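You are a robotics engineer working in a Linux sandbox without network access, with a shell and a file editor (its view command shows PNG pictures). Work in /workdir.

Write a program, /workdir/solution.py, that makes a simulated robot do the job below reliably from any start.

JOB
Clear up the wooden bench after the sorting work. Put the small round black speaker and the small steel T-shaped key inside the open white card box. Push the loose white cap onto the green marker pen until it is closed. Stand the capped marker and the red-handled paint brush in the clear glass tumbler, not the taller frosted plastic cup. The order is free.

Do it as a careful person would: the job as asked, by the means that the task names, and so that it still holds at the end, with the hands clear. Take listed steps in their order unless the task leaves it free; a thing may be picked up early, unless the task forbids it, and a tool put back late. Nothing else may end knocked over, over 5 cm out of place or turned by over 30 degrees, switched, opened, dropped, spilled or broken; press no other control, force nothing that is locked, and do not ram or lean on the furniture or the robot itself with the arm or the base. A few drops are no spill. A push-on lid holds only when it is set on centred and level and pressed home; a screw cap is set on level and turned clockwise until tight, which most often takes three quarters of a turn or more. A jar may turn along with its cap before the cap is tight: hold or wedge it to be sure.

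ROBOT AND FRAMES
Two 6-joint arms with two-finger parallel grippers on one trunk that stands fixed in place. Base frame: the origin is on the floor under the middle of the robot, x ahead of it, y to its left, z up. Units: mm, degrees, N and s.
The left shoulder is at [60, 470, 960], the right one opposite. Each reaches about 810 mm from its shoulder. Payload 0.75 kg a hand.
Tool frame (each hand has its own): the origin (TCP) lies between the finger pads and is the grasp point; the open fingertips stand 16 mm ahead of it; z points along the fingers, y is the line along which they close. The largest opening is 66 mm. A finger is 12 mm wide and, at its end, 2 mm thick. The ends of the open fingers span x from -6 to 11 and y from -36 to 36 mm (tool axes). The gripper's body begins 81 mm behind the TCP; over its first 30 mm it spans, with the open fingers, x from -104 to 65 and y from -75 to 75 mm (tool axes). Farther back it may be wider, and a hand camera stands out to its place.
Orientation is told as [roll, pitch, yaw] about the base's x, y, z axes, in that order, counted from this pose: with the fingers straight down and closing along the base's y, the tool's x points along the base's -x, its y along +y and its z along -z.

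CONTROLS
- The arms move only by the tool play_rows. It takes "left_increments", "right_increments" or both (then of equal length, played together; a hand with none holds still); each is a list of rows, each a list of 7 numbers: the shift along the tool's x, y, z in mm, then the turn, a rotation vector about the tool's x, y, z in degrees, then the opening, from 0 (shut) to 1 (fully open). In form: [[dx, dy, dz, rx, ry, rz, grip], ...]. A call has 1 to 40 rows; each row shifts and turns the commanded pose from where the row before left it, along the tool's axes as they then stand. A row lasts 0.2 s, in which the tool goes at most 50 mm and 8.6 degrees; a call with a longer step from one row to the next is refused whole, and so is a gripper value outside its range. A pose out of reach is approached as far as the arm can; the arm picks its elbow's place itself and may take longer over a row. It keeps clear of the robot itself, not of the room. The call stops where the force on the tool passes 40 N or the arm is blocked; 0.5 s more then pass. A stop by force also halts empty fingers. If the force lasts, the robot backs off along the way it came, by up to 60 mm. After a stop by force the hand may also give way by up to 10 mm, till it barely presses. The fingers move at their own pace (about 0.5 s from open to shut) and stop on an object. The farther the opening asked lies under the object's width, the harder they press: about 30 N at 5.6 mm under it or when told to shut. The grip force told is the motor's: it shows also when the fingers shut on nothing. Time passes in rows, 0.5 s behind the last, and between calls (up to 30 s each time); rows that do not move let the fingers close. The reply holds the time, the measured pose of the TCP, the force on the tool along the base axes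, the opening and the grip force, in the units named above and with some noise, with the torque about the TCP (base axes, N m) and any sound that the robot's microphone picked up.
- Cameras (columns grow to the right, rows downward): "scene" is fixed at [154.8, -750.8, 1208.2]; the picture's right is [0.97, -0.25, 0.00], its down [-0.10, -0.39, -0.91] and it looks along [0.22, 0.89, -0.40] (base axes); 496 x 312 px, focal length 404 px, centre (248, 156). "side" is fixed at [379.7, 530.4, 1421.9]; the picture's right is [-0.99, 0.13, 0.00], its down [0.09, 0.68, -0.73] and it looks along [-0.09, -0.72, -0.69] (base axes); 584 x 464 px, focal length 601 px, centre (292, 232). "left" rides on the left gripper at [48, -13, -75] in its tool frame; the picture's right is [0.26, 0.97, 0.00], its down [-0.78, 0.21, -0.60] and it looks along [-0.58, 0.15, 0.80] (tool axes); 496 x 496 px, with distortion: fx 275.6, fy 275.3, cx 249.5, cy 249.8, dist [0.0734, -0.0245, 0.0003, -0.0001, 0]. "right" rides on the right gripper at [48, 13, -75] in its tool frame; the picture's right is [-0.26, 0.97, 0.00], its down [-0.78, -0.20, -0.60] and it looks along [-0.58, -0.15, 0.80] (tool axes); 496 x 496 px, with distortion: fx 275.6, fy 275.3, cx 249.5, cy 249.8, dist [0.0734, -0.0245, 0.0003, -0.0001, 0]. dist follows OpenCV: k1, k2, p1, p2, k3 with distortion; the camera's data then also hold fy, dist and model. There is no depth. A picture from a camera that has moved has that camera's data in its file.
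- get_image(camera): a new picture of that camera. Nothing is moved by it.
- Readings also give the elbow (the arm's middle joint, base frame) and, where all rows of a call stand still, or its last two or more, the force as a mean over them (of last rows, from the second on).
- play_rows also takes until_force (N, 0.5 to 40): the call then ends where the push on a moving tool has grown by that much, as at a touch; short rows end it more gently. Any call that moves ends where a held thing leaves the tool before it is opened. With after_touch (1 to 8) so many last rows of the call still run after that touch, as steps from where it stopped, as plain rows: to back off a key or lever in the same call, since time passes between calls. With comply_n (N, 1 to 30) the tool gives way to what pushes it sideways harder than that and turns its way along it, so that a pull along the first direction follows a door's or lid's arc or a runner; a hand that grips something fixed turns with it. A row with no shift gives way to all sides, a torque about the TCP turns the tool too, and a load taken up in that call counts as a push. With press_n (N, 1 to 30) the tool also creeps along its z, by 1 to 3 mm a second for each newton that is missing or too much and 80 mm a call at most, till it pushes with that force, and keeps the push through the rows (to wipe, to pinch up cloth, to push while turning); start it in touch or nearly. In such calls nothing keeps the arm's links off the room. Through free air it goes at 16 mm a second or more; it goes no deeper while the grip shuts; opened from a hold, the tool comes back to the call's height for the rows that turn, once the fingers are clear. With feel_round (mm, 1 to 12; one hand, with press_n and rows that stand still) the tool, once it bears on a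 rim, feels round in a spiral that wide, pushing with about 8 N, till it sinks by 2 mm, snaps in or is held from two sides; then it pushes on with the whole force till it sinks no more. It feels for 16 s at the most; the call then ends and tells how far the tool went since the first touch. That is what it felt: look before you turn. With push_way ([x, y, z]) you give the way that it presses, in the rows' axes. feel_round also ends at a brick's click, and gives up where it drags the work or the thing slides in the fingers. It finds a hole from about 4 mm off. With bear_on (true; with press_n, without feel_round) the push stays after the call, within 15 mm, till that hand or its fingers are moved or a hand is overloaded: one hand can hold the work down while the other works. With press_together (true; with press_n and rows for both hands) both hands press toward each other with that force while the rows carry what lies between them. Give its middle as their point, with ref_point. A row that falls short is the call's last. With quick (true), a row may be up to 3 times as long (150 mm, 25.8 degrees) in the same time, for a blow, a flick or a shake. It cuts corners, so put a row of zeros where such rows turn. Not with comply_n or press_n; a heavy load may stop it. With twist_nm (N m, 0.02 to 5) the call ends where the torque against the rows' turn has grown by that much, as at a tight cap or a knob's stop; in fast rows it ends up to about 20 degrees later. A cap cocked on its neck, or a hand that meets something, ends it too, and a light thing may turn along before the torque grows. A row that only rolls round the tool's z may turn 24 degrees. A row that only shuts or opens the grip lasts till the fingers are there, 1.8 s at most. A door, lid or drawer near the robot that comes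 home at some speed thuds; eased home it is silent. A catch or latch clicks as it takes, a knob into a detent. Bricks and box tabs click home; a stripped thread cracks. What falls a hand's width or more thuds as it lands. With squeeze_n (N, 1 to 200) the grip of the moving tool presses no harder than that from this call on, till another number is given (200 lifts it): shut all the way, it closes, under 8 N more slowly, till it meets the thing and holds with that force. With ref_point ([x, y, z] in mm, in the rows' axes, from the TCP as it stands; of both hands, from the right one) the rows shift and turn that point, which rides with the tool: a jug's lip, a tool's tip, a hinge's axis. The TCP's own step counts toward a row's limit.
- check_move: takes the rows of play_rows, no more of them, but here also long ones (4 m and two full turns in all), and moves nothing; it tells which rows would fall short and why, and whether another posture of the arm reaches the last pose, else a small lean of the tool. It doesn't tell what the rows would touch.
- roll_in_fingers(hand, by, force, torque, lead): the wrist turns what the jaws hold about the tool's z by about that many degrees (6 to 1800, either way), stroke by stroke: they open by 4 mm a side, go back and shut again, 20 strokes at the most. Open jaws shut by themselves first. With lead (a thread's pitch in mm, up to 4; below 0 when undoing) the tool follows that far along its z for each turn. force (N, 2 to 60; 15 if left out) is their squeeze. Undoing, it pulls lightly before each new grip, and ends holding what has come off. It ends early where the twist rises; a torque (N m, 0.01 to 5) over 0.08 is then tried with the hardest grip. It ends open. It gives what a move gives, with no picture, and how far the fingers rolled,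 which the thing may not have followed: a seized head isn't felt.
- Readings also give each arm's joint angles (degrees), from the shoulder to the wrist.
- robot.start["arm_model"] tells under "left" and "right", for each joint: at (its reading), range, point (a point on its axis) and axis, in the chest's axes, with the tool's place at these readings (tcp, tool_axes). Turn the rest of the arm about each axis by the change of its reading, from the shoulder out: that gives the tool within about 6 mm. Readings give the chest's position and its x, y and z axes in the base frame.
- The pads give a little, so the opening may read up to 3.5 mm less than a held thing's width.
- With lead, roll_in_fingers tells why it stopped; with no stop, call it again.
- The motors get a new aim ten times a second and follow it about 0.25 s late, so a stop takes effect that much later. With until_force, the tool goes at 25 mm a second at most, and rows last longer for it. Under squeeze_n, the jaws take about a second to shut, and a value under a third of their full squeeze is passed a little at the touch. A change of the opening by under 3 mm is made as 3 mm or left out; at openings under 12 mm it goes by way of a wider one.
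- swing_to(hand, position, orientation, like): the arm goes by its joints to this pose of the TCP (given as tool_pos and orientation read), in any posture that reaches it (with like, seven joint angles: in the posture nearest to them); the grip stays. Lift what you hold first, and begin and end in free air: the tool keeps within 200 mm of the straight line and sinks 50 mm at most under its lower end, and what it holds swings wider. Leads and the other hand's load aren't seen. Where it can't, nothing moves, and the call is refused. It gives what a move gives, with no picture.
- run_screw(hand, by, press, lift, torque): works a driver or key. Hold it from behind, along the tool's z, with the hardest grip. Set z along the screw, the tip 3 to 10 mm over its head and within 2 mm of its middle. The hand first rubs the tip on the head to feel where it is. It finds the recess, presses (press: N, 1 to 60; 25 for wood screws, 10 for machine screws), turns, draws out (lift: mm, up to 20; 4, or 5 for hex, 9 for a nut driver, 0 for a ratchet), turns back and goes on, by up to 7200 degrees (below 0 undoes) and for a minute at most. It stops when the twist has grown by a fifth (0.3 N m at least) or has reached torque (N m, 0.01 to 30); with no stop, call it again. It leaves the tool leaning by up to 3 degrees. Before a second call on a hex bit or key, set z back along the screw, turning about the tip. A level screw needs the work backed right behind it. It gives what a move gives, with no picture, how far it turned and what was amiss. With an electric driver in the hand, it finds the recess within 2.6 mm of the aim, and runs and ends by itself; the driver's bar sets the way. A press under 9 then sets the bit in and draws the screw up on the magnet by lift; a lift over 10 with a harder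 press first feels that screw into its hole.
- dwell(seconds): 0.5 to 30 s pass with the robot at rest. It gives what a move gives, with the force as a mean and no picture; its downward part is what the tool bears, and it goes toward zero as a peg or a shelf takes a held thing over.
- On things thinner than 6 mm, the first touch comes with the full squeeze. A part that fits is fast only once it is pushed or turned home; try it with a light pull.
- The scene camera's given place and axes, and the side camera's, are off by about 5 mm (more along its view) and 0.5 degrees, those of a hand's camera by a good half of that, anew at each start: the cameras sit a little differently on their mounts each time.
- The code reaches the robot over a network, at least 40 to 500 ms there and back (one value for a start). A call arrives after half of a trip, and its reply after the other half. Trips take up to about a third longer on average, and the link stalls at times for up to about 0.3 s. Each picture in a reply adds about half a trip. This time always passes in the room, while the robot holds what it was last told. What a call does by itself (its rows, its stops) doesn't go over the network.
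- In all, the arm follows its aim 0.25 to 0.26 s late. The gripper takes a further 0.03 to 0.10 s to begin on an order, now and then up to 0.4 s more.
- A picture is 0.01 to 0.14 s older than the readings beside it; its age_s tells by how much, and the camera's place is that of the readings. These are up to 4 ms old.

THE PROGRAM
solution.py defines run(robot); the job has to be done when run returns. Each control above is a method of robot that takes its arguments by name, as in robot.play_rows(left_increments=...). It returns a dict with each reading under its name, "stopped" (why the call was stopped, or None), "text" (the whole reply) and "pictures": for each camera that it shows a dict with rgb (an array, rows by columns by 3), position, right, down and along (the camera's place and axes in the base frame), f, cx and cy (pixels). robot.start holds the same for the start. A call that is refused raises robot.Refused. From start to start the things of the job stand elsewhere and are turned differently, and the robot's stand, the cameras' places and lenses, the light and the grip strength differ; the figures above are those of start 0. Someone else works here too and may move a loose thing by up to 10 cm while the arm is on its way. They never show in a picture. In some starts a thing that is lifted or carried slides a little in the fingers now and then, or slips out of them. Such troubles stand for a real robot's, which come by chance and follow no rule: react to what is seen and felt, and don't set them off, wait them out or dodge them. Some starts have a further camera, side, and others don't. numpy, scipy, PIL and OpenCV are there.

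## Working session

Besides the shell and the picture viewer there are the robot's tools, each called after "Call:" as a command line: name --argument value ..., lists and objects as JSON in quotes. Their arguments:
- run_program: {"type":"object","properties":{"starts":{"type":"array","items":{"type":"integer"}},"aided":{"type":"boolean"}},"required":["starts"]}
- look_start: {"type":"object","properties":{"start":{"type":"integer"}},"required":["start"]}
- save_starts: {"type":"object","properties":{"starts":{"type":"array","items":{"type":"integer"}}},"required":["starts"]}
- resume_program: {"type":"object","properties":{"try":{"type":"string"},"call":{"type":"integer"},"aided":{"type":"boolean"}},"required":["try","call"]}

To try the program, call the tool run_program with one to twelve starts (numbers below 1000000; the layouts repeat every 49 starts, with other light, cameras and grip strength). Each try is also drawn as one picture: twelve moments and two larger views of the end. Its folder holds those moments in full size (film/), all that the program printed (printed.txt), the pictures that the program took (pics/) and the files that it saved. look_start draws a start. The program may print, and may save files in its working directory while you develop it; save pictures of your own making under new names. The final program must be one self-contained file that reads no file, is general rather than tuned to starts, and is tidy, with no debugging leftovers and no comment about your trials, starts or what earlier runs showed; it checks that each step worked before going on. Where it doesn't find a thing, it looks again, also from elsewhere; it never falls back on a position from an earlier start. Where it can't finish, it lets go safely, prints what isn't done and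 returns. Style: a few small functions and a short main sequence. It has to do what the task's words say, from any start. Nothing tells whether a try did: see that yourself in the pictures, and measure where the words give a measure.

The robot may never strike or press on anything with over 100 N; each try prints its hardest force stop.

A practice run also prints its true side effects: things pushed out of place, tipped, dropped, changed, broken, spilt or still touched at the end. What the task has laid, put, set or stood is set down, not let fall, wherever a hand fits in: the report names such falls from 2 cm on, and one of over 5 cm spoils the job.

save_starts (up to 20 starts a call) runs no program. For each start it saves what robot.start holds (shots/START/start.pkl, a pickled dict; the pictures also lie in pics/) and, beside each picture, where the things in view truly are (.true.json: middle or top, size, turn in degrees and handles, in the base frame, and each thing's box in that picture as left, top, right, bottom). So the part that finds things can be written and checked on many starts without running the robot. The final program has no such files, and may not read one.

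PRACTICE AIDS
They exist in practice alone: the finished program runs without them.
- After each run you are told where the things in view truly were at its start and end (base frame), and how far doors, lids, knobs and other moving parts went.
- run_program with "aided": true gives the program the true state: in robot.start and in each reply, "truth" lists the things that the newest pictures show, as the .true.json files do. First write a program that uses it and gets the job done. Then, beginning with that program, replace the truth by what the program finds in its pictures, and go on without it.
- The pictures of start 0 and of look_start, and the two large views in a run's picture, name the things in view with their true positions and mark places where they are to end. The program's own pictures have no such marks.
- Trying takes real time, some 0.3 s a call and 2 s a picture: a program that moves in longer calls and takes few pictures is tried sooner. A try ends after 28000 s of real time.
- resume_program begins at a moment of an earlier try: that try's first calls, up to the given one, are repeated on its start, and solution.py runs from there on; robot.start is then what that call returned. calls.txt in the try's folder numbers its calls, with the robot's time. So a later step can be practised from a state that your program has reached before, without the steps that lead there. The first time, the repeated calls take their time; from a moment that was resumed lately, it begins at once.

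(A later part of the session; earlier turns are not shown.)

View /workdir/runs/039_start227/film.png

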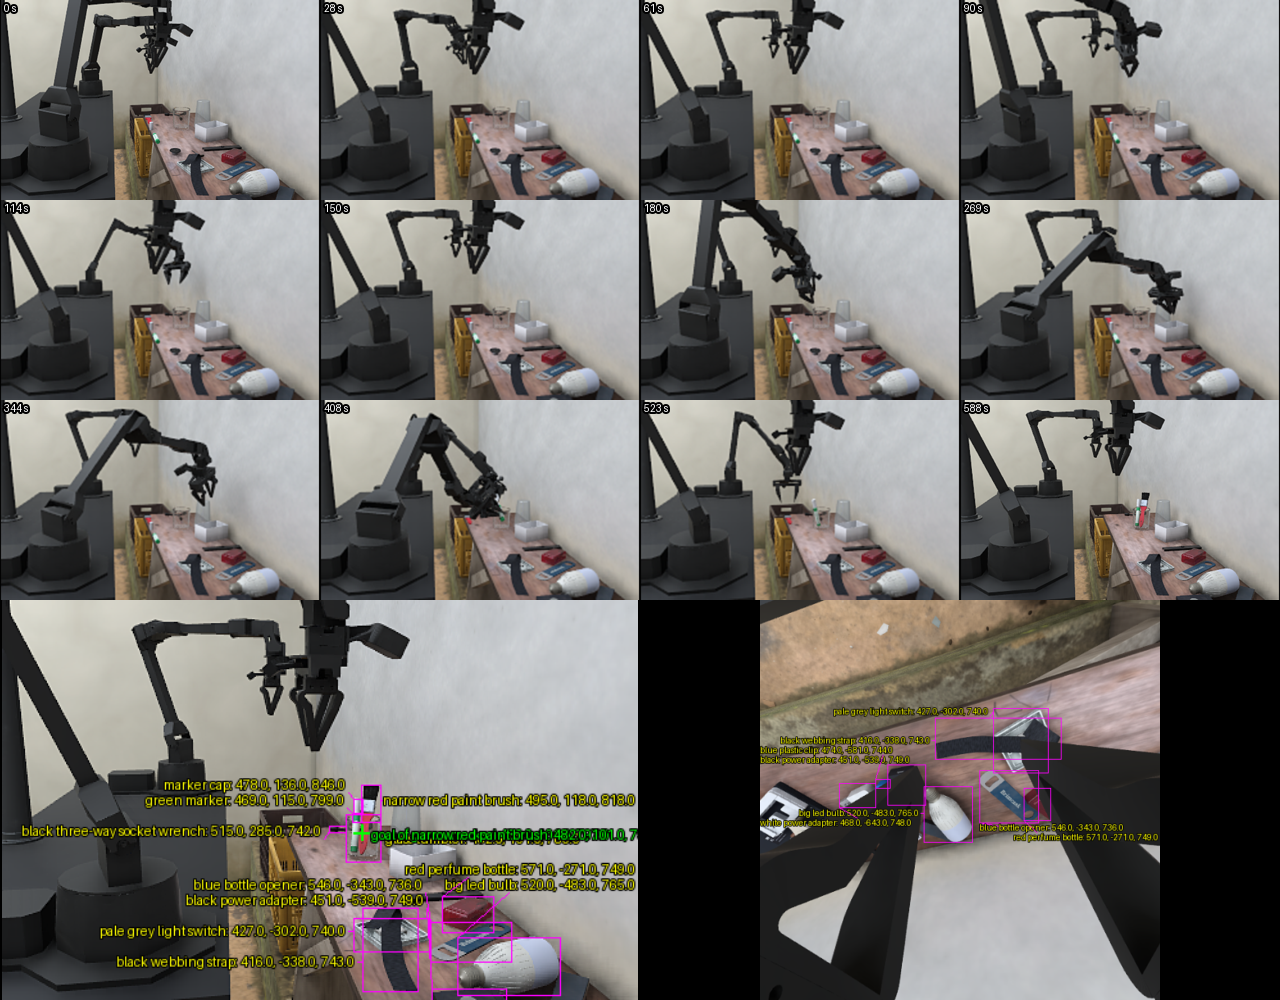

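```bash
cd /workdir && cp solution.py old/c10/final_b.py && ls runs/039_start227 runs/039_start227/film && for s in 263 220 221 222 223 224 225 226 227 228 229 230; do echo $s: $(cat runs/039_start$s/printed.txt | tr '\n' ';'); done; sed -n 470,900p solution.py
```

```text
runs/039_start227:
calls.txt
film
film.png
pics
printed.txt
solution.py

runs/039_start227/film:
00_0s.png
01_28s.png
02_61s.png
03_90s.png
04_114s.png
05_150s.png
06_180s.png
07_269s.png
08_344s.png
09_408s.png
10_523s.png
11_588s.png
263:
220:
221:
222:
223:
224:
225: Trouble: the fingers missed the key;Trouble: the key was not where it had been seen;
226:
227:
228: Trouble: the fingers missed the key;Trouble: the key was not where it had been seen;
229:
230:
    own = np.linalg.inv(summed(mark, by_place.transpose(0, 2, 1) @ by_place) + np.eye(3) / 150 ** 2)
    shared = summed(mark, by_place.transpose(0, 2, 1) @ by_error)
    pull = summed(mark, by_place.transpose(0, 2, 1) @ miss)
    errors = np.concatenate([arm.errors for arm in arms])
    prior = np.tile(4 / CALIBRATION_SPREAD ** 2, len(arms))
    by_error, tied = by_error.reshape(-1, len(errors)), (own @ shared).reshape(-1, len(errors))
    normal = by_error.T @ by_error + np.diag(prior) - tied.T @ shared.reshape(tied.shape)
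    step = -np.linalg.solve(normal, by_error.T @ miss.ravel() + prior * errors - tied.T @ pull.ravel())
    places -= (own @ (pull + (shared @ step)[..., None]))[..., 0]
    for arm, value in zip(arms, (errors + step).reshape(len(arms), -1)):
        arm.set_errors(value)
    for view in views:
        view.place()
    return size


def calibrate(arms, views):
    """Finds the joints' zero errors and the cameras' seats; gives the well-seen landmarks."""
    seen_in, mark, flat = sightings(views)
    for tolerances in ([30, 30, 15, 8, 4], [4, 2, 2, 1, 1, 0.7, 0.7, 0.7]):
        places = triangulate(np.array([view.camera for view in views])[seen_in], mark, flat)
        for tolerance in tolerances:
            misfit = adjust(arms, views, seen_in, mark, flat, places, tolerance)
    if np.median(misfit) > 1.2:
        raise Trouble("the arms' calibration does not fit the pictures")
    rays = unit(places[mark] - np.array([view.eye for view in views])[seen_in])
    count = np.bincount(mark)
    parallax = 1 - np.linalg.norm(summed(mark, rays), axis=1) / count
    return places[(summed(mark, misfit) / count < 1) & (parallax > 0.004)]


# ---------------------------------------------------------------- the things' shapes

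UPSIDE_DOWN, LYING = turn(X, 180), turn(X, 90)
ROUND = np.array([turn(Z, angle)[:2, 0] for angle in range(0, 360, 18)])
SQUARE = np.array([[1, 1], [-1, 1], [-1, -1], [1, -1]])
BEVELLED = np.array([[1, 0.5], [0.8, 1], [-0.8, 1], [-1, 0.5], [-1, -0.5], [-0.8, -1], [0.8, -1], [1, -0.5]])


class Part:
    """A cone or wedge along z between two half sizes; ink says how its outline shows."""

    def __init__(self, ink, low, high, size, top_size=None, ring=ROUND):
        self.ink = ink
        self.rings = np.array([np.c_[ring * half, np.full(len(ring), z)]
                               for z, half in ((low, size), (high, top_size or size))])
        self.corners = self.rings.reshape(-1, 3)

    def skin(self):
        """Points about 3 mm apart on the side walls."""
        def fill(a, b):
            return np.linspace(a, b, int(np.linalg.norm(a - b, axis=-1).max() / 3) + 2)
        return fill(*fill(self.rings, np.roll(self.rings, 1, 1)).swapaxes(0, 1)).reshape(-1, 3)


class Thing:
    """A thing's shape and where it is: pose on the bench, or hold in the frame of a hand."""

    def __init__(self, name, parts, rests, turns=360):
        self.name, self.parts, self.turns = name, parts, turns
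        self.pose = self.hold = self.last_pose = self.taken_from = None
        self.points = np.vstack([part.skin() for part in parts])
        self.half = np.ptp(self.points, axis=0) / 2
        self.centre = self.points.min(0) + self.half
        self.cells = np.rint(self.half / 2).astype(int) + 16
        empty = np.ones(2 * self.cells + 1, bool)
        empty[self.cell_of(self.points - self.centre)] = False
        self.distances = 2 * ndimage.distance_transform_edt(empty)
        self.samples = np.vstack([self.points[::len(self.points) // 60 + 1], *(part.corners for part in parts)])
        rests = [rest @ shift(-self.centre) for rest in rests]
        self.rests = [shift(0, 0, -apply(rest, self.points)[:, 2].min()) @ rest for rest in rests]

    @property
    def middle(self):
        return apply(self.pose, self.centre)

    def foot(self, at):
        """The middle of the thing's lowest part in this pose, at the height of its lowest point."""
        points = apply(at, self.points)
        lowest = points[:, 2].min()
        return np.r_[points[points[:, 2] < lowest + 16, :2].mean(0), lowest]

    def cell_of(self, offsets):
        return tuple((np.minimum(np.maximum(offsets / 2, -self.cells), self.cells) + self.cells + 0.5).astype(int).T)

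    def distance(self, points):
        """How far each point is from the surface, by a table of 2 mm cells around it."""
        offsets = (points - self.pose[:3, 3]) @ self.pose[:3, :3] - self.centre
        beyond = np.maximum(np.abs(offsets) - self.half, 0)
        return np.maximum(self.distances[self.cell_of(offsets)], np.sqrt(np.einsum("ij,ij->i", beyond, beyond)))

    def width(self, along):
        return 2 * self.points[np.abs(self.points[:, 2] - along) < 2, 0].max()


class Vessel(Thing):
    """A thing that takes others in, with the height of its floor.

    inner: a square one's half length and half width, a round one's radius at the floor and the rim.
    """

    def __init__(self, name, parts, turns, floor, inner):
        super().__init__(name, parts, [UPRIGHT], turns)
        self.floor, self.rim, self.inner = floor, self.points[:, 2].max(), np.array(inner)

    def room_left(self, points):
        """The least distance of these points, in the vessel's frame, from its walls; below 0 outside."""
        if self.turns:
            return (self.inner - np.abs(points[:, :2])).min()
        return (np.interp(points[:, 2], [self.floor, self.rim], self.inner) - np.hypot(*points.T[:2])).min()

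    def takes(self, thing, at):
        """Whether the thing, in this pose, has its foot in the vessel."""
        return self.room_left(thing.foot(inv(self.pose) @ at)[None]) > -2

    def holds(self, thing):
        return self.pose is not None and thing.pose is not None and self.takes(thing, thing.pose)


def make_things():
    barrel = [Part("green", -53.5, -41.5, 8.5), Part("pale", -41.5, 16, 8.5), Part("green", 16, 30.5, 8.5)]
    stations = [(-84, 1.6), (-74, 6.5), (-60, 9.1), (-44, 9.4), (-18, 6.8), (-3, 8.5), (9, 14.6), (14.6, 14.6)]
    handle = [Part("red", low, high, (a, 4), (b, 4), SQUARE) for (low, a), (high, b) in zip(stations, stations[1:])]
    return [
        Thing("marker", barrel + [Part("pale", 33.5, 47.5, 5.4, 3.8), Part("green", 47.5, 54.5, 1.8, 0.9)], [LYING]),
        Thing("brush", handle + [Part("pale", 14.6, 47.4, (15.7, 6.5), ring=BEVELLED),
                                 Part("dark", 47.4, 84, (15.7, 5.5), (18.5, 5), BEVELLED)], [LYING]),
        Vessel("box", [Part("pale", 0, 58.4, (56.3, 36.5), ring=SQUARE),
                       Part("light line", 58.3, 58.3, (55.8, 35.6), ring=SQUARE)], 180, 2, (55, 35)),
        Vessel("tumbler", [Part(None, 0, 92, 29, 37), Part("dark line", 92, 92, 39)], 0, 15, (27, 37)),
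        Thing("cup", [Part("pale", 0, 126, 41, 29), Part(None, 126, 126.1, 29, 1)], [UPRIGHT], 0),
        Thing("speaker", [Part(None, 0, 8, 10.5), Part("dark", 8, 13, 11, 19.5), Part("dark", 13, 15, 20)],
              [UPRIGHT, UPSIDE_DOWN, turn(X, 57), turn(X, -57)], 180),
        Thing("cap", [Part("pale", 0, 36, 8.5), Part("hole", 0, 0, 5.5)], [UPRIGHT, LYING]),
        Thing("key", [Part("steel", -30.5, -6.5, 1.7), Part("steel", -6.5, 24, 2.6, ring=SQUARE),
                      Part("dark", 24, 30, (12.4, 2.7), ring=SQUARE)], [LYING]),
        Thing("capped marker", barrel + [Part("pale", 33.5, 69.5, 8.5)], [LYING, UPRIGHT])]


# ---------------------------------------------------------------- fitting a shape to pictures

def edge_strength(ink, tones):
    """How much the rows of tones, from inside to outside, look like this ink's edge at each place."""
    inner, outer = np.roll(tones, 3, 1), np.roll(tones, -3, 1)
    if ink.endswith("line"):
        ridge = (tones - (np.roll(inner, 2, 1) + np.roll(outer, -2, 1)) / 2)[..., 0]
        strength = ridge * (2.5 if ink == "light line" else -2.5)
    elif ink == "pale":
        strength = np.linalg.norm((inner - outer) * [1, 2.5, 2.5], axis=-1) - 0.08
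    else:
        strength = (inner - outer) @ {"dark": -X, "hole": -X, "steel": [-1.5, -2, 2], "red": Y, "green": -Y}[ink]
    return np.maximum(strength / (np.abs(strength) + 0.25), -0.1)


def outline(thing, at, view):
    """For each part: its ink, points on its visible outline and their normals in the picture."""
    hulls = []
    for part in thing.parts:
        if part.ink:
            corners = apply(at, part.corners)
            pixels = view.project(corners)
            order = cv2.convexHull(pixels.astype(np.float32), returnPoints=False)[:, 0]
            sides = np.roll(pixels[order], -1, 0) - pixels[order]
            depth = np.linalg.norm(corners.mean(0) - view.eye)
            hulls.append((part.ink, corners[order], pixels[order], sides, depth))
    for ink, corners, pixels, sides, depth in hulls:
        run = np.r_[0, np.cumsum(np.linalg.norm(sides, axis=1))]
        steps = np.interp(np.arange(1, run[-1], max(3, run[-1] / 70)), run, np.arange(len(run)))
        side, share = steps.astype(int), steps[:, None] % 1
        points = corners[side] * (1 - share) + np.roll(corners, -1, 0)[side] * share
        normals = unit(sides[side, ::-1] * [1, -1])
        outside = view.project(points) + 0.7 * normals
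        shown = np.ones(len(points), bool)
        for its_ink, _, its_pixels, its_sides, its_depth in hulls:
            if its_pixels is not pixels and "line" not in ink + its_ink and (its_ink == ink or its_depth < depth):
                shown &= ((outside[:, None] - its_pixels) * its_sides[:, ::-1] * [1, -1]).sum(-1).max(1) > 0
        if shown.any():
            yield ink, points[shown], normals[shown]


def edge_evidence(thing, at, views, frame, reach):
    """For each outline point: the edge's strength along its normal, and its run with a change of pose."""
    rows, runs, inks, total = [], [], [], 1
    offsets = np.arange(-reach - 3, reach + 3.1, 0.5)
    for view in views:
        for ink, points, normals in outline(thing, at, view):
            pixels = view.project(points)
            tones = view.sample(pixels[:, None] + offsets[:, None] * normals[:, None])[0]
            seen = view.shows(points)
            slope = np.stack([((view.project(points + 0.1 * way) - pixels) * normals).sum(1) * 10
                              for way in frame[:3, :3].T], 1)
            gleaming = ink == "steel" and view.arm.load is thing
            rows.append(edge_strength("pale" if gleaming else ink, tones)[seen, 6:-6])
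            runs.append(np.c_[slope, np.radians(np.cross(apply(inv(frame), points), slope))][seen])
            inks += [ink] * seen.sum()
            total += len(seen)
    return rows, runs, np.array(inks), len(inks) / total


def fit(thing, guess, views, frame, spread):
    """Shifts and turns the guess, along frame's axes by about spread, onto the edges in the views.

    Gives the pose, and the share of its outline that lies on an edge, for the worst shown ink.
    """
    for scale in (1, 0.3, 0.1):
        reach = int(np.clip(30 * scale, 3, 30))
        rows, runs, inks, seen = edge_evidence(thing, guess, views, frame, reach)
        if len(inks) < 12 or seen < 0.15:
            return guess, 0.0
        rows, runs, best = np.vstack(rows), np.vstack(runs), np.zeros(6)
        for step in np.outer([1, 0.5, 0.25, 0.1], spread) * scale:
            blur = np.sqrt(np.mean((runs * step) ** 2) * 6) / 2
            smooth = ndimage.gaussian_filter1d(rows, blur + 0.01, axis=1, mode="constant")
            trials = np.vstack([best, best + step * RANDOM.normal(size=(400, 6))])
            places = np.clip(np.rint(2 * (trials @ runs.T + reach)), 0, 4 * reach).astype(int)
            found = smooth[np.arange(len(rows)), places]
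            choice = np.argmax(found.mean(1) - 0.003 * ((trials / np.add(spread, 1e-6)) ** 2).sum(1))
            best = trials[choice]
        guess = frame @ shift(best[:3]) @ turn(best[3:]) @ inv(frame) @ guess
    peaks = (rows > 0.22) & (rows >= 0.92 * ndimage.maximum_filter1d(rows, 7, axis=1))
    slack = max(1, round(np.median(np.linalg.norm(runs[:, :3], axis=1))))
    support = ndimage.maximum_filter1d(peaks, 2 * slack + 1, axis=1)[np.arange(len(rows)), places[choice]]
    return guess, min(support[inks == ink].mean() for ink in set(inks) if np.mean(inks == ink) > 0.12)


def best_fit(fits):
    """Of pairs of a pose and its worth, the worthiest."""
    return max(fits, key=lambda found: found[1])


def fit_on_bench(thing, guess, views, spread, tipping=0):
    middle = apply(guess, thing.centre)
    return fit(thing, guess, views, shift(middle), [spread, spread, tipping, tipping, tipping, 1.5 * spread])


# ---------------------------------------------------------------- searching the bench

CELL = 2
NARROWEST_BENCH = 150
GRID = np.stack(np.meshgrid(np.arange(-80.0, 440, CELL), np.arange(-500.0, 500, CELL), [0.0],
                            indexing="ij"), -1)[:, :, 0]


class Chart:
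    """What some views show of the bench, as seen from straight above."""

    def __init__(self, views, wall):
        self.views, self.wall, self.levels = views, wall, {}

    def tones(self, height):
        """The views' median tones, less the wood's, in a level plane; nan where none sees it."""
        if height not in self.levels:
            layers = [np.full(GRID.shape, np.nan, np.float32)]
            for view in self.views:
                tones, free = view.sample(view.project(GRID + height * Z))
                free &= np.linalg.norm(GRID - view.eye, axis=-1) < 2 * view.eye[2]
                wood = free & (GRID[..., 0] > 0) & (GRID[..., 0] < self.wall)
                if wood.sum() > 500:
                    layers.append(np.where(free[..., None], tones - np.median(tones[wood], 0), np.nan))
            middle = np.isfinite(layers).sum(0, keepdims=True) // 2
            self.levels[height] = np.take_along_axis(np.sort(layers, 0), middle, 0)[0]
        return self.levels[height]

    def ink(self, ink, height):
        """How much, from 0 to 1, each cell shows this ink on something of that height."""
        if ink.endswith("line") or ink == "steel":
            light = np.nan_to_num(self.tones(height if height > 20 else 5)[..., 0])
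            thin = cv2.MORPH_TOPHAT if ink == "light line" else cv2.MORPH_BLACKHAT
            return np.clip(4 * cv2.morphologyEx(light, thin, np.ones((5, 5))), 0, 1)
        amounts = []
        for level in (5, min(height, 58) if height > 20 else 5):
            light, red, blue = np.moveaxis(np.nan_to_num(self.tones(level)), -1, 0)
            amounts.append({"dark": (-light - 0.1) / 0.55, "red": red / 0.7, "green": -red / 0.7,
                            "pale": np.minimum((blue - red) / 0.18, 1.5 + 2 * light)}[ink])
        return np.clip(np.minimum(*amounts), 0, 1)

    def wood(self):
        light, red, blue = np.moveaxis(self.tones(5), -1, 0)
        return (red > -0.09) & (red < 0.25) & (blue > -0.09) & (blue < 0.1) & (light > -0.9)

    def clutter(self, things):
        """The cells that show neither wood nor one of these things, as a search tree."""
        cells = GRID[ndimage.binary_opening(~self.wood(), np.ones((3, 3))) & (GRID[..., 0] > 20)]
        for thing in things:
            cells = cells[thing.distance(cells) > 20]
        return cKDTree(cells[:, :2])

    def edges(self):
        """The turn of the wood's strip, and the places of its front and back edge."""
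        slope = np.stack(np.gradient(cv2.blur(self.wood().astype(float), (5, 5))), -1)
        rim = ndimage.binary_erosion(np.isfinite(self.tones(5)[..., 0]), np.ones((7, 7))) & slope.any(-1)
        cells, slope, found = GRID[rim][:, :2], slope[rim], []
        for angle in np.arange(-40, 40, 0.25):
            across = turn(Z, angle)[:2, 0]
            rise, places = np.histogram(cells @ across, np.arange(-401, 700, CELL), weights=slope @ across)
            rise = np.convolve(rise, [1, 2, 1], "same")
            steps = np.triu(rise[:, None] - rise, NARROWEST_BENCH // CELL)
            front, back = np.unravel_index(steps.argmax(), steps.shape)
            found.append((steps.max(), angle, places[front] + CELL / 2, places[back] + CELL / 2))
        return max(found)[1:]

    def candidates(self, thing, rest, count=6):
        """The poses in this rest at which the chart looks most like the thing."""
        height = round(apply(rest, thing.points)[:, 2].max())
        maps = {part.ink: self.ink(part.ink, height) for part in thing.parts if part.ink not in (None, "hole")}
        spins = [turn(Z, angle) @ rest for angle in range(0, max(thing.turns, 1), 10)]
        scores = np.array([[cv2.filter2D(shown, -1, stencil(thing, at, ink)) for ink, shown in maps.items()]
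                           for at in spins])
        scores = (scores.mean(1) + scores.min(1)) / 2
        on_bench = (GRID[..., 0] > -8) & (GRID[..., 0] < self.wall - 5) & (np.abs(GRID[..., 1]) < 440)
        best = np.where(on_bench, scores.max(0), 0)
        for _ in range(count):
            cell = np.unravel_index(best.argmax(), best.shape)
            if best[cell] > 0.1:
                yield shift(GRID[cell]) @ spins[scores[:, cell[0], cell[1]].argmax()], best[cell]
            best[np.linalg.norm(GRID - GRID[cell], axis=-1) < 25] = 0


def stencil(thing, at, ink):
    """A filter that answers with 1 to the top view of this ink's parts and to nothing around them."""
    half = int(np.abs(apply(at, thing.points)[:, :2]).max() / CELL) + 5
    inside = np.zeros((2 * half + 1,) * 2, np.uint8)
    for part in thing.parts:
        if part.ink == ink:
            hull = cv2.convexHull((16 * (apply(at, part.corners)[:, 1::-1] / CELL + half)).astype(np.int32))
            if ink.endswith("line"):
                cv2.polylines(inside, [hull], True, 255, 1, cv2.LINE_AA, 4)
            else:
                cv2.fillConvexPoly(inside, hull, 255, cv2.LINE_8, 4)
    around = cv2.dilate(inside, np.ones((9, 9))) - cv2.dilate(inside, np.ones((3, 3)))
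    return inside / inside.sum() - 1.5 * around / around.sum()


def best_views(views, thing, at):
    """The few views that show this pose fully and from nearest."""
    points = apply(at, thing.samples)
    worth = [view.shows(points).mean() ** 3 / np.linalg.norm(view.eye - points[0])
             for view in views]
    return [views[k] for k in np.argsort(worth)[-5:]]


# ---------------------------------------------------------------- the room and ways through it

CLUTTER_HEIGHT = 30


class Room:
    """The arms, the bench and the things on it.

    The bench's frame has z up from its top and x from its front edge toward the wall.
    """

    def __init__(self, robot):
        self.robot = robot
        self.arms = [Arm(robot, "left"), Arm(robot, "right")]
        self.arms[0].other, self.arms[1].other = self.arms[::-1]
        self.wall = 480.0
        self.survey, self.clutter = [], None
        self.things = make_things()
        self.lean_zone = Thing("lean zone", [Part(None, 0, 185, 29, 100), Part(None, 185, 185.1, 100, 1)], [UPRIGHT])

    def __getitem__(self, name):
        return next(thing for thing in self.things if thing.name == name)

    def change_frame(self, frame):
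        for arm in self.arms:
            arm.stand = inv(frame) @ arm.stand
            arm.set_errors(arm.errors)
        for view in self.survey:
            view.place()

    def picture(self, arm):
        picture = self.robot.get_image(camera=arm.name)["pictures"][arm.name]
        return View(arm, picture)

    def clearance(self, arm, q, opening=None, touching=()):
        """The least distance from the arm and its load to what it is not meant to touch."""
        balls = arm.balls(q, max(arm.width, arm.opening) if opening is None else opening)
        balls, other = np.vstack([arm.load_balls(q), balls]), arm.other
        centres, radii = balls[:, :3], balls[:, 3]
        low = -len(PALM_BALLS) - 7 if "bench" in touching else 0
        robot = (moved(arm.stand, TRUNK_BALLS) if "other arm" in touching
                 else np.vstack([other.as_obstacle(), other.load_balls(other.q)]))
        return min((self.wall - centres[:, 0] - radii).min(), (centres[:, 2] - radii)[low:].min() - CLUTTER_HEIGHT,
                   between(balls, robot), between(balls[:-7], arm.upper_balls(q)),
                   *((thing.distance(centres) - radii).min() for thing in self.standing(touching)))

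    def route(self, arm, goal):
        """Joint angles to pass through on a free way to the goal; it is tight only near its ends."""
        ends = (arm.tool, self.clearance(arm, arm.q) - 4), (arm.tool_at(goal), max(self.clearance(arm, goal), 0) - 4)

        def spare(q):
            tool = arm.tool_at(q)
            return self.clearance(arm, q) - min(20, *(least + 0.15 * sum(gap(tool, end)) for end, least in ends))

        def free(a, b):
            steps = np.linspace(a, b, int(np.abs((b - a) * [2, 2, 2, 1, 1, 1]).max() / 4) + 2)
            return all(spare(q) > 0 for q in RANDOM.permutation(steps))

        if free(arm.q, goal):
            return [goal]
        trees = [[arm.q]], [[goal]]
        for spread in np.resize(np.geomspace(3, 40, 100), 600):
            via = arm.q + RANDOM.uniform() * (goal - arm.q) + RANDOM.normal(0, spread, 6)
            via = np.clip(via - [0, spread / 2, 0, 0, 0, 0], JOINT_LOW, JOINT_HIGH)
            if via[2] < WELL_BENT or spare(via) < 8:
                continue
            ways = [min(tree, key=lambda way: np.linalg.norm(way[-1] - via)) for tree in trees]
            joined = [free(way[-1], via) for way in ways]
            if all(joined):
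                return ways[0][1:] + [via] + ways[1][::-1]
            for tree, way in itertools.compress(zip(trees, ways), joined):
                tree.append(way + [via])
        raise Trouble(f"the {arm.name} arm finds no free way")

    def travel(self, arm, goal):
        """Takes the arm to these joint angles by a free way."""
        if goal is None:
            raise Trouble(f"a pose is out of the {arm.name} arm's reach")
        stops = [arm.q] + self.route(arm, goal)
        stopped = arm.follow([q for a, b in zip(stops, stops[1:]) for q in arm.arc(a, b)])
        if stopped or gap(arm.tool, arm.tool_at(goal))[0] > 30:
            raise Trouble(f"the {arm.name} arm was stopped on its way: {stopped}")

    def rise(self, arm):
        """Lifts the hand by a little, slanting away from what stands near and keeping the elbow bent."""
        def room_on_way(goal):
            return np.mean([-np.inf if q is None else min(self.clearance(arm, q, touching=["bench"]), 20)
                            + min(q[2], WELL_BENT) for q in arm.line(arm.tool, goal, 12)])

        across = (20, 0) if arm.tool[0, 3] < 60 else (0, 20, -20)
```

```bash
cd /workdir && sed -n 900,1340p solution.py
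```

```text
        across = (20, 0) if arm.tool[0, 3] < 60 else (0, 20, -20)
        arm.glide(max((shift(x, y, 55) @ arm.tool for x in across for y in (0, -20, 20)), key=room_on_way), 12)

    def park(self, arm):
        """Takes the arm out of the way to its own side; a load stays over the bench."""
        side = np.sign(arm.shoulder[1])
        goal = arm.solve(arm.stand @ shift(290, side * 380, 1060) @ FINGERS_DOWN)
        if arm.load:
            goal = nearest(arm, self.viewpoints(arm, [110, side * 230, 0], 110, (0, 25)) or [goal])
        if np.abs(goal - arm.q).max() > 5:
            self.travel(arm, goal)

    def in_sight(self, arm, q, target):
        """Whether the hand's camera has a free line to the target in this posture."""
        line = np.linspace(apply(arm.tool_at(q), CAMERA_PLACE), target, 25)[:-1]
        robot = arm.other.as_obstacle()
        apart = [thing for thing in self.standing() if np.hypot(*(thing.middle - target)[:2]) > 60]
        return ((cdist(line, robot[:, :3]) > robot[:, 3] + 10).all()
                and all(thing.distance(line).min() > 15 for thing in apart))

    def viewpoints(self, arm, target, reach, slant):
        """Free postures in which the fingers point at the target from about that far away."""
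        postures = []
        for farther in np.linspace(0, 300, 600):
            aim = shift(target) @ lean(RANDOM.uniform(*slant) + farther / 15) @ turn(Z, RANDOM.uniform(0, 360))
            q = arm.solve(aim @ FINGERS_DOWN @ shift(0, 0, -reach - max(farther - 60, 0)))
            if (q is not None and q[2] > WELL_BENT and (np.abs(q[[0, 3, 5]]) < [95, 125, 125]).all()
                    and self.clearance(arm, q, None if arm.load else FULL_OPENING) > 30
                    and self.in_sight(arm, q, target)):
                postures.append(q)
            if len(postures) == 30:
                break
        return postures

    def holder(self, thing):
        return next((arm for arm in self.arms if arm.load is thing), None)

    def relocate(self, thing, at):
        """Gives the thing a new pose; what it holds has gone along."""
        for each in self.standing([thing]):
            if isinstance(thing, Vessel) and thing.holds(each):
                each.pose = at @ inv(thing.pose) @ each.pose
        thing.pose = at

    def standing(self, but=()):
        """The things that are known to be on the bench."""
        return [thing for thing in (*self.things, self.lean_zone) if thing.pose is not None and thing not in but]


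def by_reach(room, *things):
    return sorted(room.arms, key=lambda arm: sum(np.linalg.norm(arm.base[:3, 3] - thing.middle) for thing in things))


def nearest(arm, postures):
    return postures[cdist(postures, [arm.q]).argmin()]


def survey_view(room, arm, target, reach):
    """Takes a picture of the target from a posture unlike the earlier ones."""
    earlier = [view.read_q for view in room.survey if view.arm is arm] or [arm.q]
    postures = room.viewpoints(arm, target, reach, (5, 30))
    if postures:
        novelty = cdist(postures, earlier).min(1) - 0.25 * cdist(postures, [arm.q])[:, 0]
        room.travel(arm, postures[novelty.argmax()])
        room.survey.append(room.picture(arm))


def bench_frame(marks):
    """The bench's frame and its depth, from the landmarks that lie in its top."""
    heights = marks[np.abs(marks[:, 2] + 40) < 140, 2]
    level = heights[np.argmax((np.abs(heights[:, None] - heights) < 4).sum(1))]
    ones, plane = np.c_[marks[:, :2], np.ones(len(marks))], np.array([0, 0, level])
    for tolerance in (8, 5, 3, 2, 2):
        top = np.abs(ones @ plane - marks[:, 2]) < tolerance
        plane = np.linalg.lstsq(ones[top], marks[top, 2], rcond=None)[0]
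    level = shift(0, 0, plane[2]) @ turn(np.degrees([plane[1], -plane[0], 0]))
    flat = apply(inv(level), marks[top])
    flat = flat[cKDTree(flat).query(flat, 4)[0][:, -1] < 45]
    frames = [turn(Z, angle) for angle in np.arange(-85, 85, 0.25)]
    spans = np.array([np.percentile(flat @ frame[:3, 0], [0.2, 99.8]) for frame in frames])
    best = np.argmin(spans[:, 1] - spans[:, 0])
    return level @ frames[best] @ shift(spans[best, 0] * X), np.ptp(spans[best])


def measure_bench(room):
    frame, room.wall = bench_frame(calibrate(room.arms, room.survey))
    room.change_frame(frame)
    angle, front, back = Chart(room.survey, room.wall).edges()
    room.change_frame(turn(Z, angle) @ shift(front * X))
    room.wall = back - front


def park_both(room):
    for arm in room.arms:
        room.park(arm)


def survey(room):
    """Looks over the bench, and from the pictures calibrates the arms and measures the bench."""
    park_both(room)
    for arm, side in zip(room.arms, (1, -1)):
        for along in (200, 120, 40, 0, 80, 160):
            survey_view(room, arm, apply(arm.stand, [450, side * along, USUAL_BENCH_HEIGHT]), 330)
        room.park(arm)
    measure_bench(room)
    for arm, side in zip(room.arms, (1, -1)):
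        for along in (300, 220, 140, 60, -20, -100, 20, 180):
            survey_view(room, arm, [room.wall * RANDOM.uniform(0.25, 0.6), side * along, 0], 230)
        room.park(arm)
    measure_bench(room)


# ---------------------------------------------------------------- finding things

LEAST_SUPPORT = {"marker": 0.6, "capped marker": 0.6, "brush": 0.5, "box": 0.45, "tumbler": 0.55,
                 "cup": 0.33, "speaker": 0.75, "cap": 0.65, "key": 0.58}


def identify(room, thing, chart):
    """Puts the thing where it fits the chart best; tells whether it fits anywhere.

    Once it has been picked up, it may lie across something else, and what the survey showed
    elsewhere can only be a look-alike.
    """
    found = []
    for rest in thing.rests:
        for guess, likeness in chart.candidates(thing, rest):
            views = best_views(chart.views, thing, guess)
            at, support = fit_on_bench(thing, guess, views, 3)
            if thing.taken_from is not None and support < LEAST_SUPPORT[thing.name]:
                at, support = fit_on_bench(thing, shift(0, 0, 5) @ at, views, 3, tipping=4)
            points = apply(at, thing.samples)
            apart = all(np.mean(other.distance(points) < 6) < 0.25 for other in room.standing([thing]))
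            if thing.taken_from is not None and gap(at, thing.taken_from)[0] > 15:
                support -= fit_on_bench(thing, at, best_views(room.survey, thing, at), 1)[1] / 2
            if apart and support > LEAST_SUPPORT[thing.name]:
                found.append((at, likeness * support ** 2))
    if found:
        room.relocate(thing, best_fit(found)[0])
    return bool(found)


def look_at(room, target, reach, slant, earlier=()):
    """A view of the target by the nearer arm, from another side than the earlier views; or None."""
    arm = min(room.arms, key=lambda arm: np.linalg.norm(arm.base[:3, 3] - target) + 300 * bool(arm.load))
    room.park(arm.other)
    postures = room.viewpoints(arm, target, reach + 70 * bool(arm.load), slant)
    if not postures:
        return None
    eyes = [apply(arm.tool_at(q), CAMERA_PLACE) for q in postures]
    novelty = cdist(eyes, [view.eye for view in earlier]).min(1) if earlier else 0
    room.travel(arm, postures[np.argmax(novelty - 0.6 * cdist(postures, [arm.q])[:, 0])])
    if not arm.load and arm.opening < FULL_OPENING:
        arm.grip(FULL_OPENING)
    return room.picture(arm)


def search(room, thing):
    """Looks for a thing around the place where it was last, then all along the bench."""
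    rounds = [[[room.wall * across, along, 0] for along in range(-330, 331, 110) for across in (0.25, 0.6)]]
    last = thing.last_pose if thing.pose is None else thing.pose
    if last is not None:
        rounds.insert(0, [[np.clip(last[0, 3] + across, 30, room.wall - 80), last[1, 3] + along, 0]
                          for across, along in ((0, 0), (0, 70), (60, 0), (0, -70), (-60, 0))])
    for targets in rounds:
        views = [look_at(room, target, 230, (0, 25)) for target in targets]
        if identify(room, thing, Chart([view for view in views if view], room.wall)):
            return
    thing.pose, thing.last_pose = None, last
    raise Trouble(f"the {thing.name} is not to be seen")


def is_there(room, thing, view):
    """Whether the view fits the thing near its pose, which it then makes exact; true if out of view."""
    telling = thing.points[thing.points[:, 2] >= thing.rim - 1] if isinstance(thing, Vessel) else thing.points
    if view.shows(apply(thing.pose, telling)).mean() < 0.2:
        return True
    fits = [fit_on_bench(thing, thing.pose, [view], spread) for spread in (2, 2, 5, 10)]
    at, support = max(fits, key=lambda pair: pair[1] - 0.005 * gap(pair[0], thing.pose)[0])
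    if support > 0.85 * LEAST_SUPPORT[thing.name]:
        room.relocate(thing, at)
    return support > 0.85 * LEAST_SUPPORT[thing.name]


def confirm(room, thing, view):
    if not is_there(room, thing, view):
        search(room, thing)
        raise Trouble(f"the {thing.name} was not where it had been seen")


def fit_load(arm, view):
    """Where the held thing truly is, for it may have slid or turned in the fingers."""
    fits, pads = [], arm.tool @ shift(0, 0, 8)

    def fitted(pivot, slid):
        guess = pads @ turn(Y, pivot) @ inv(pads) @ arm.held_at @ shift(0, 0, slid)
        return fit(arm.load, guess, [view], arm.tool, [2, 0.7, 2, 0.7, 4, 0.7])

    for pivot, slid in itertools.product((0, -15, 15, -30, 30), (0, 0, -8, 8, -16, 16)):
        at, support = fitted(pivot, slid)
        fits.append(((at, support), support - (0.03 - 0.028 * support) * sum(gap(at, arm.held_at))))
        if len(fits) >= 2 and best_fit(fits)[1] > 0.75:
            break
    at, support = best_fit(fits)[0]
    if support < 0.7 and arm.load.half[2] > 40:  # a long thing can swing far round
        swung = best_fit(fitted(pivot, slid) for pivot in range(-110, 111, 10) for slid in (-8, 0, 8))
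        if swung[1] > 0.85:
            return swung[0]
    if support < 0.3:
        raise Trouble(f"the {arm.load.name} is not made out in the {arm.name} hand")
    return at


def dark_spots(box, view):
    """Cells just above the box's floor, in its frame, and how much darker each is than the shaded card."""
    height, eye = box.floor + 6, apply(inv(box.pose), view.eye)
    x, y = np.meshgrid(*(np.arange(-half, half + 1, CELL) for half in box.inner), indexing="ij")
    cells = np.stack([x, y, np.full(x.shape, height)], -1)
    tones, free = view.sample(view.project(apply(box.pose, cells)))
    at_rim = cells + (eye - cells) * (box.rim - height) / (eye[2] - height)
    seen = card = free & (np.abs(at_rim[..., :2]) < box.inner - 2).all(-1)
    shading = np.stack([x ** i * y ** j for i in range(3) for j in range(3 - i)], -1)
    for _ in range(12):
        dark = shading @ np.linalg.lstsq(shading[card], tones[card, 0], rcond=None)[0] - tones[..., 0]
        card = seen & (dark > -0.5) & (dark < 0.06)
    return cells, seen * np.minimum(dark, 1)


def lying_in(thing, box, views):
    """The pose in the box at which the last view shows the thing's dark part, or None."""
    cells, spots = dark_spots(box, views[-1])
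    found = []
    for rest, angle in itertools.product(thing.rests, range(0, thing.turns, 10)):
        at = turn(Z, angle) @ rest
        shape = np.maximum(stencil(thing, at, "dark"), 0)
        darkness = cv2.filter2D(spots, -1, shape, borderType=cv2.BORDER_CONSTANT)
        at = box.pose @ shift(*cells.reshape(-1, 3)[darkness.argmax(), :2], box.floor) @ at
        found.append((at, darkness.max() * box.takes(thing, at)))
    at, darkness = best_fit(found)
    return at if darkness > 0.7 else None


def leaning_in(thing, tumbler, views):
    """The pose in the tumbler at which most views show the thing's outline and its red or green, or None."""
    parts = [part for part in thing.parts if part.ink in ("red", "green")]
    axis = np.vstack([np.linspace(*part.rings.mean(1), 4) for part in parts])
    sign, end = 1 if parts[0].ink == "red" else -1, thing.points[:, 2].min()

    def leaning(x, y, *tilt):
        return tumbler.pose @ shift(x, y, tumbler.floor) @ turn([*tilt, 0]) @ shift(0, 0, -end)

    def tints(at):
        reds = np.array([view.sample(view.project(apply(at, [axis])))[0][0, :, 1] for view in views])
        return np.sort(np.clip(3 * sign * (reds - 0.1) - 1, 0, 1).mean(1))

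    found, bounds = [], [(-25, 25), (-25, 25), (-40, 40), (-40, 40)]
    for spin in range(0, 180, 15):
        guess = cheapest(lambda values: -100 * np.sqrt(tints(leaning(*values))).mean(), bounds, "see it")[0]
        at = leaning(*guess) @ turn(Z, spin)
        for _ in range(2):
            at, support = fit(thing, at, views, at, [3, 3, 3, 4, 4, 10])
        found.append((at, support * (tints(at)[(len(views) - 1) // 2] > 0.1) * tumbler.takes(thing, at)))
    at, support = best_fit(found)
    return at if support > 0.75 * LEAST_SUPPORT[thing.name] else None


def look_inside(room, thing, vessel):
    """Looks into the vessel from several sides till the thing is made out there."""
    make_out, slant, least = (leaning_in, (28, 48), 2) if vessel.name == "tumbler" else (lying_in, (0, 25), 1)
    views = []
    for _ in range(5):
        view = look_at(room, vessel.middle, 130, slant, views)
        if view and is_there(room, vessel, view):
            views.append(view)
            thing.pose = make_out(thing, vessel, views) if len(views) >= least else None
        if thing.pose is not None:
            return


def locate(room, thing, vessel=None):
    """Finds a thing whose place is unknown; it may be in the vessel if it was last near that."""
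    if thing.pose is None and not room.holder(thing):
        if vessel and thing.last_pose is not None and np.hypot(*(thing.last_pose - vessel.pose)[:2, 3]) < 100:
            look_inside(room, thing, vessel)
        if thing.pose is None:
            search(room, thing)
        room.lean_zone.pose = None


# ---------------------------------------------------------------- planning

def cheapest(cost, bounds, what, cramped=None):
    """The values within the bounds at which the cost is least, and that cost."""
    for size in (10, 20):
        found = optimize.differential_evolution(cost, bounds, strategy="randtobest1bin", popsize=size,
                                                maxiter=30, tol=0.02, atol=0.2, polish=False, seed=RANDOM)
        if found.fun < 500:
            return found.x, found.fun
    raise Trouble(f"no way to {what}", cramped)


def strain(room, arm, tools, margin, opening=None, touching=()):
    """A cost for these tool poses: near 0 if all are easy and free, over 500 if one cannot be taken."""
    costs = []
    for tool in tools:
        q = arm.joints(tool)
        if q is None:
            return 5000 + np.linalg.norm(apply(tool, -WRIST_TO_TCP * Z) - arm.base[:3, 3])
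        excess = np.maximum(JOINT_LOW - q, q - JOINT_HIGH)
        spare = room.clearance(arm, q, opening, ("other arm", *touching)) - margin
        fault = max(-spare, 0) + np.maximum(excess + 3, 0).sum()
        unease = np.maximum(excess + [0, 10, 18, 60, 20, 45], 0) @ [0, 0.1, 0.2, 0.03, 0.1, 0.03]
        costs.append(500 * (fault > 0) + 5 * fault + unease + 0.08 * max(10 - spare, 0) ** 2)
    return max(costs)


# ---------------------------------------------------------------- picking up

HOVER, PLAY = 75, 24  # how far back a hand waits, and how much wider than the thing it opens
GRIPS = {  # best and farthest place along the thing's z, most sideways lean, its z in the hand if it lies
    "key": (8, 9, 4, None), "speaker": (13.4, 13.6, 4, None), "brush": (27, 38, 8, [0.94, 0, -0.34]),
    "marker": (-14, -15, 15, [-1, 0, 0]), "capped marker": (52, 45, 15, [0.87, 0, -0.5]),
    "cap": (26, 27, 6, [0.79, 0, -0.61])}


def is_lying(at):
    return abs(at[2, 2]) < 0.7


def grip_pose(thing, along, heading, tilt, sideways):
    """A tool pose from which the fingers close on the thing; a lying one sets the heading."""
    if is_lying(thing.pose):
        heading = heading_of(thing.pose) + 180 * (heading > 180)
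    tool = (shift(apply(thing.pose, along * Z)) @ turn(Z, heading) @ turn(X, sideways) @ turn(Y, tilt)
            @ FINGERS_DOWN @ shift(-1, 0, -1))
    half = thing.width(along) / 2 + 8
    tips = apply(tool, list(itertools.product((-6, 11), (-half, half), [FINGERTIPS])))
    sunk = max(0, (0.3 if thing.name == "key" else 2.5) - tips[:, 2].min())
    return tool @ shift(0, 0, sunk / tool[2, 2])


def plan_grip(room, arm, thing, headings=(0, 360), offset=0):
    best, farthest, most, way = GRIPS[thing.name]

    def cost(values):
        along, _, slant, sideways = values
        tool = grip_pose(thing, *values)
        if way and is_lying(thing.pose):
            slant = np.degrees(np.arcsin(thing.pose[:3, 2] @ tool[:3, 2]) - np.arcsin(way[2]))
            slant = abs(slant) + 100 * (way[0] * thing.pose[:3, 2] @ tool[:3, 0] < 0)
        return (strain(room, arm, [tool, tool @ shift(0, 0, -30)], 4, thing.width(along) + PLAY, ("bench", thing))
                + strain(room, arm, [tool @ shift(0, 0, -HOVER)], 0, FULL_OPENING)
                + 0.3 * abs(slant) + 0.3 * abs(sideways) + 0.1 * abs(along - offset - best))

    places = np.sort([best, farthest]) + offset
    return cheapest(cost, [places, headings, (-42, 42), (-most, most)], f"take the {thing.name}", thing)


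def reach_for(arm, tool):
    """Lowers the open fingers to the grip and a little beyond, so that they do not stop short."""
    arm.glide(tool @ shift(0, 0, -14), 15)
    arm.glide(tool @ shift(0, 0, -4), 4)
    arm.settle(tool @ shift(0, 0, -4), 1.2)
    for _ in range(2):
        if (inv(tool) @ arm.tool)[2, 3] < -0.5:
            arm.glide(tool @ shift(0, 0, 2), 3)


def close_on(arm, thing, at, along):
    """Shuts the fingers at that place along the thing; they must stop at about its width."""
    width = thing.width(along)
    arm.grip(0)
    if not 0.8 * width - 2 < arm.width < width + 6:
        arm.glide(arm.tool @ shift(0, 0, -5), 3)
        arm.grip(width + PLAY)
        raise Trouble(f"the fingers missed the {thing.name}")
    hold = inv(arm.tool) @ at
    thing.hold = shift(0, -apply(hold, along * Z)[1], 0) @ hold
    arm.load, arm.failures = thing, 0


def pick(room, arm, thing, values):
    """Looks at the thing from close by, grips it, lifts it and sees how it hangs."""
    room.park(arm.other)
    arm.opening = FULL_OPENING
    room.travel(arm, arm.solve(grip_pose(thing, *values) @ shift(0, 0, -HOVER)))
    confirm(room, thing, room.picture(arm))
    arm.opening = thing.width(values[0]) + PLAY
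    reach_for(arm, grip_pose(thing, *values))
    close_on(arm, thing, thing.pose, values[0])
    thing.pose, thing.taken_from = None, thing.pose
    room.rise(arm)
    thing.hold = inv(arm.tool) @ fit_load(arm, room.picture(arm))


# ---------------------------------------------------------------- pushing a thing out of a tight place

def stroke(thing, heading, behind, length, spin, *tilt):
    """The first and last tool pose of a push through the thing's middle, and how far the thing goes."""
    way = turn(Z, heading)[:3, 0]
    ray = thing.middle * [1, 1, 0] + 3 * Z - np.outer(np.arange(100), way)
    edge = ray[np.nonzero(thing.distance(ray) < 6)[0].max(initial=0)] * [1, 1, 0]
    tool = turn([*tilt, 0]) @ turn(Z, spin) @ FINGERS_DOWN @ shift(0, 0, -FINGERTIPS)
    tool = shift(edge + (1 - apply(tool, FINGER_EDGES)[:, 2].min()) * Z) @ tool
    return shift(-behind * way) @ tool, shift(length * way) @ tool, length * way


def plan_push(room, arm, thing):
    """A stroke that leaves the thing on the bench, clear of the others and nearer to both arms."""
    def cost(values):
        first, last, run = stroke(thing, *values)
        passed = apply(thing.pose, thing.samples) + np.linspace(0.15 * run, run, 8)[:, None]
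        near = np.min([other.distance(passed.reshape(-1, 3)) for other in room.standing([thing])], axis=0)
        depths = np.r_[passed[-1, :, 0], apply(first, FINGERTIPS * Z)[0]]
        fault = max(0, 4 - near.min(), 12 - depths.min(), depths.max() + 15 - room.wall)
        cramp, end = np.maximum(70 - near[-len(thing.samples):], 0).mean(), thing.middle + run
        graze = max(20 - room.clutter.query(passed[1::3, :, :2], distance_upper_bound=20)[0].min(), 0)
        return (500 * (fault > 0) + 5 * fault + cramp + 0.1 * abs(end[1]) + 0.4 * max(end[0] - 140, 0)
                + 0.1 * graze ** 2 + 0.2 * np.hypot(*values[4:]) + 0.05 * values[2]
                + strain(room, arm, [first @ shift(0, 0, -HOVER)], 0, FULL_OPENING)
                + strain(room, arm, [first @ shift(0, 0, -30), first], 2, 0, ("bench",))
                + strain(room, arm, [shift(-run / 2) @ last, last], 2, 0, ("bench", thing)))

    bounds = [(0, 360), (0, 15), (20, 100), (0, 360), (-35, 35), (-35, 35)]
    return cheapest(cost, bounds, f"push the {thing.name} clear")[0]


def push_clear(room, arm, thing):
    """Pushes the thing along the bench with shut fingertips, and finds it again."""
    values = plan_push(room, arm, thing)
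    room.park(arm.other)
    room.travel(arm, arm.solve(stroke(thing, *values)[0] @ shift(0, 0, -HOVER)))
    confirm(room, thing, room.picture(arm))
    first, last, run = stroke(thing, *values)
    arm.grip(0)
    reach_for(arm, first)
    thing.last_pose, thing.pose = shift(run) @ thing.pose, None
    arm.glide(last, 4)
    arm.glide(shift(12 * Z - 6 * unit(run)) @ arm.tool, 4)
    room.rise(arm)
    arm.grip(FULL_OPENING)
```

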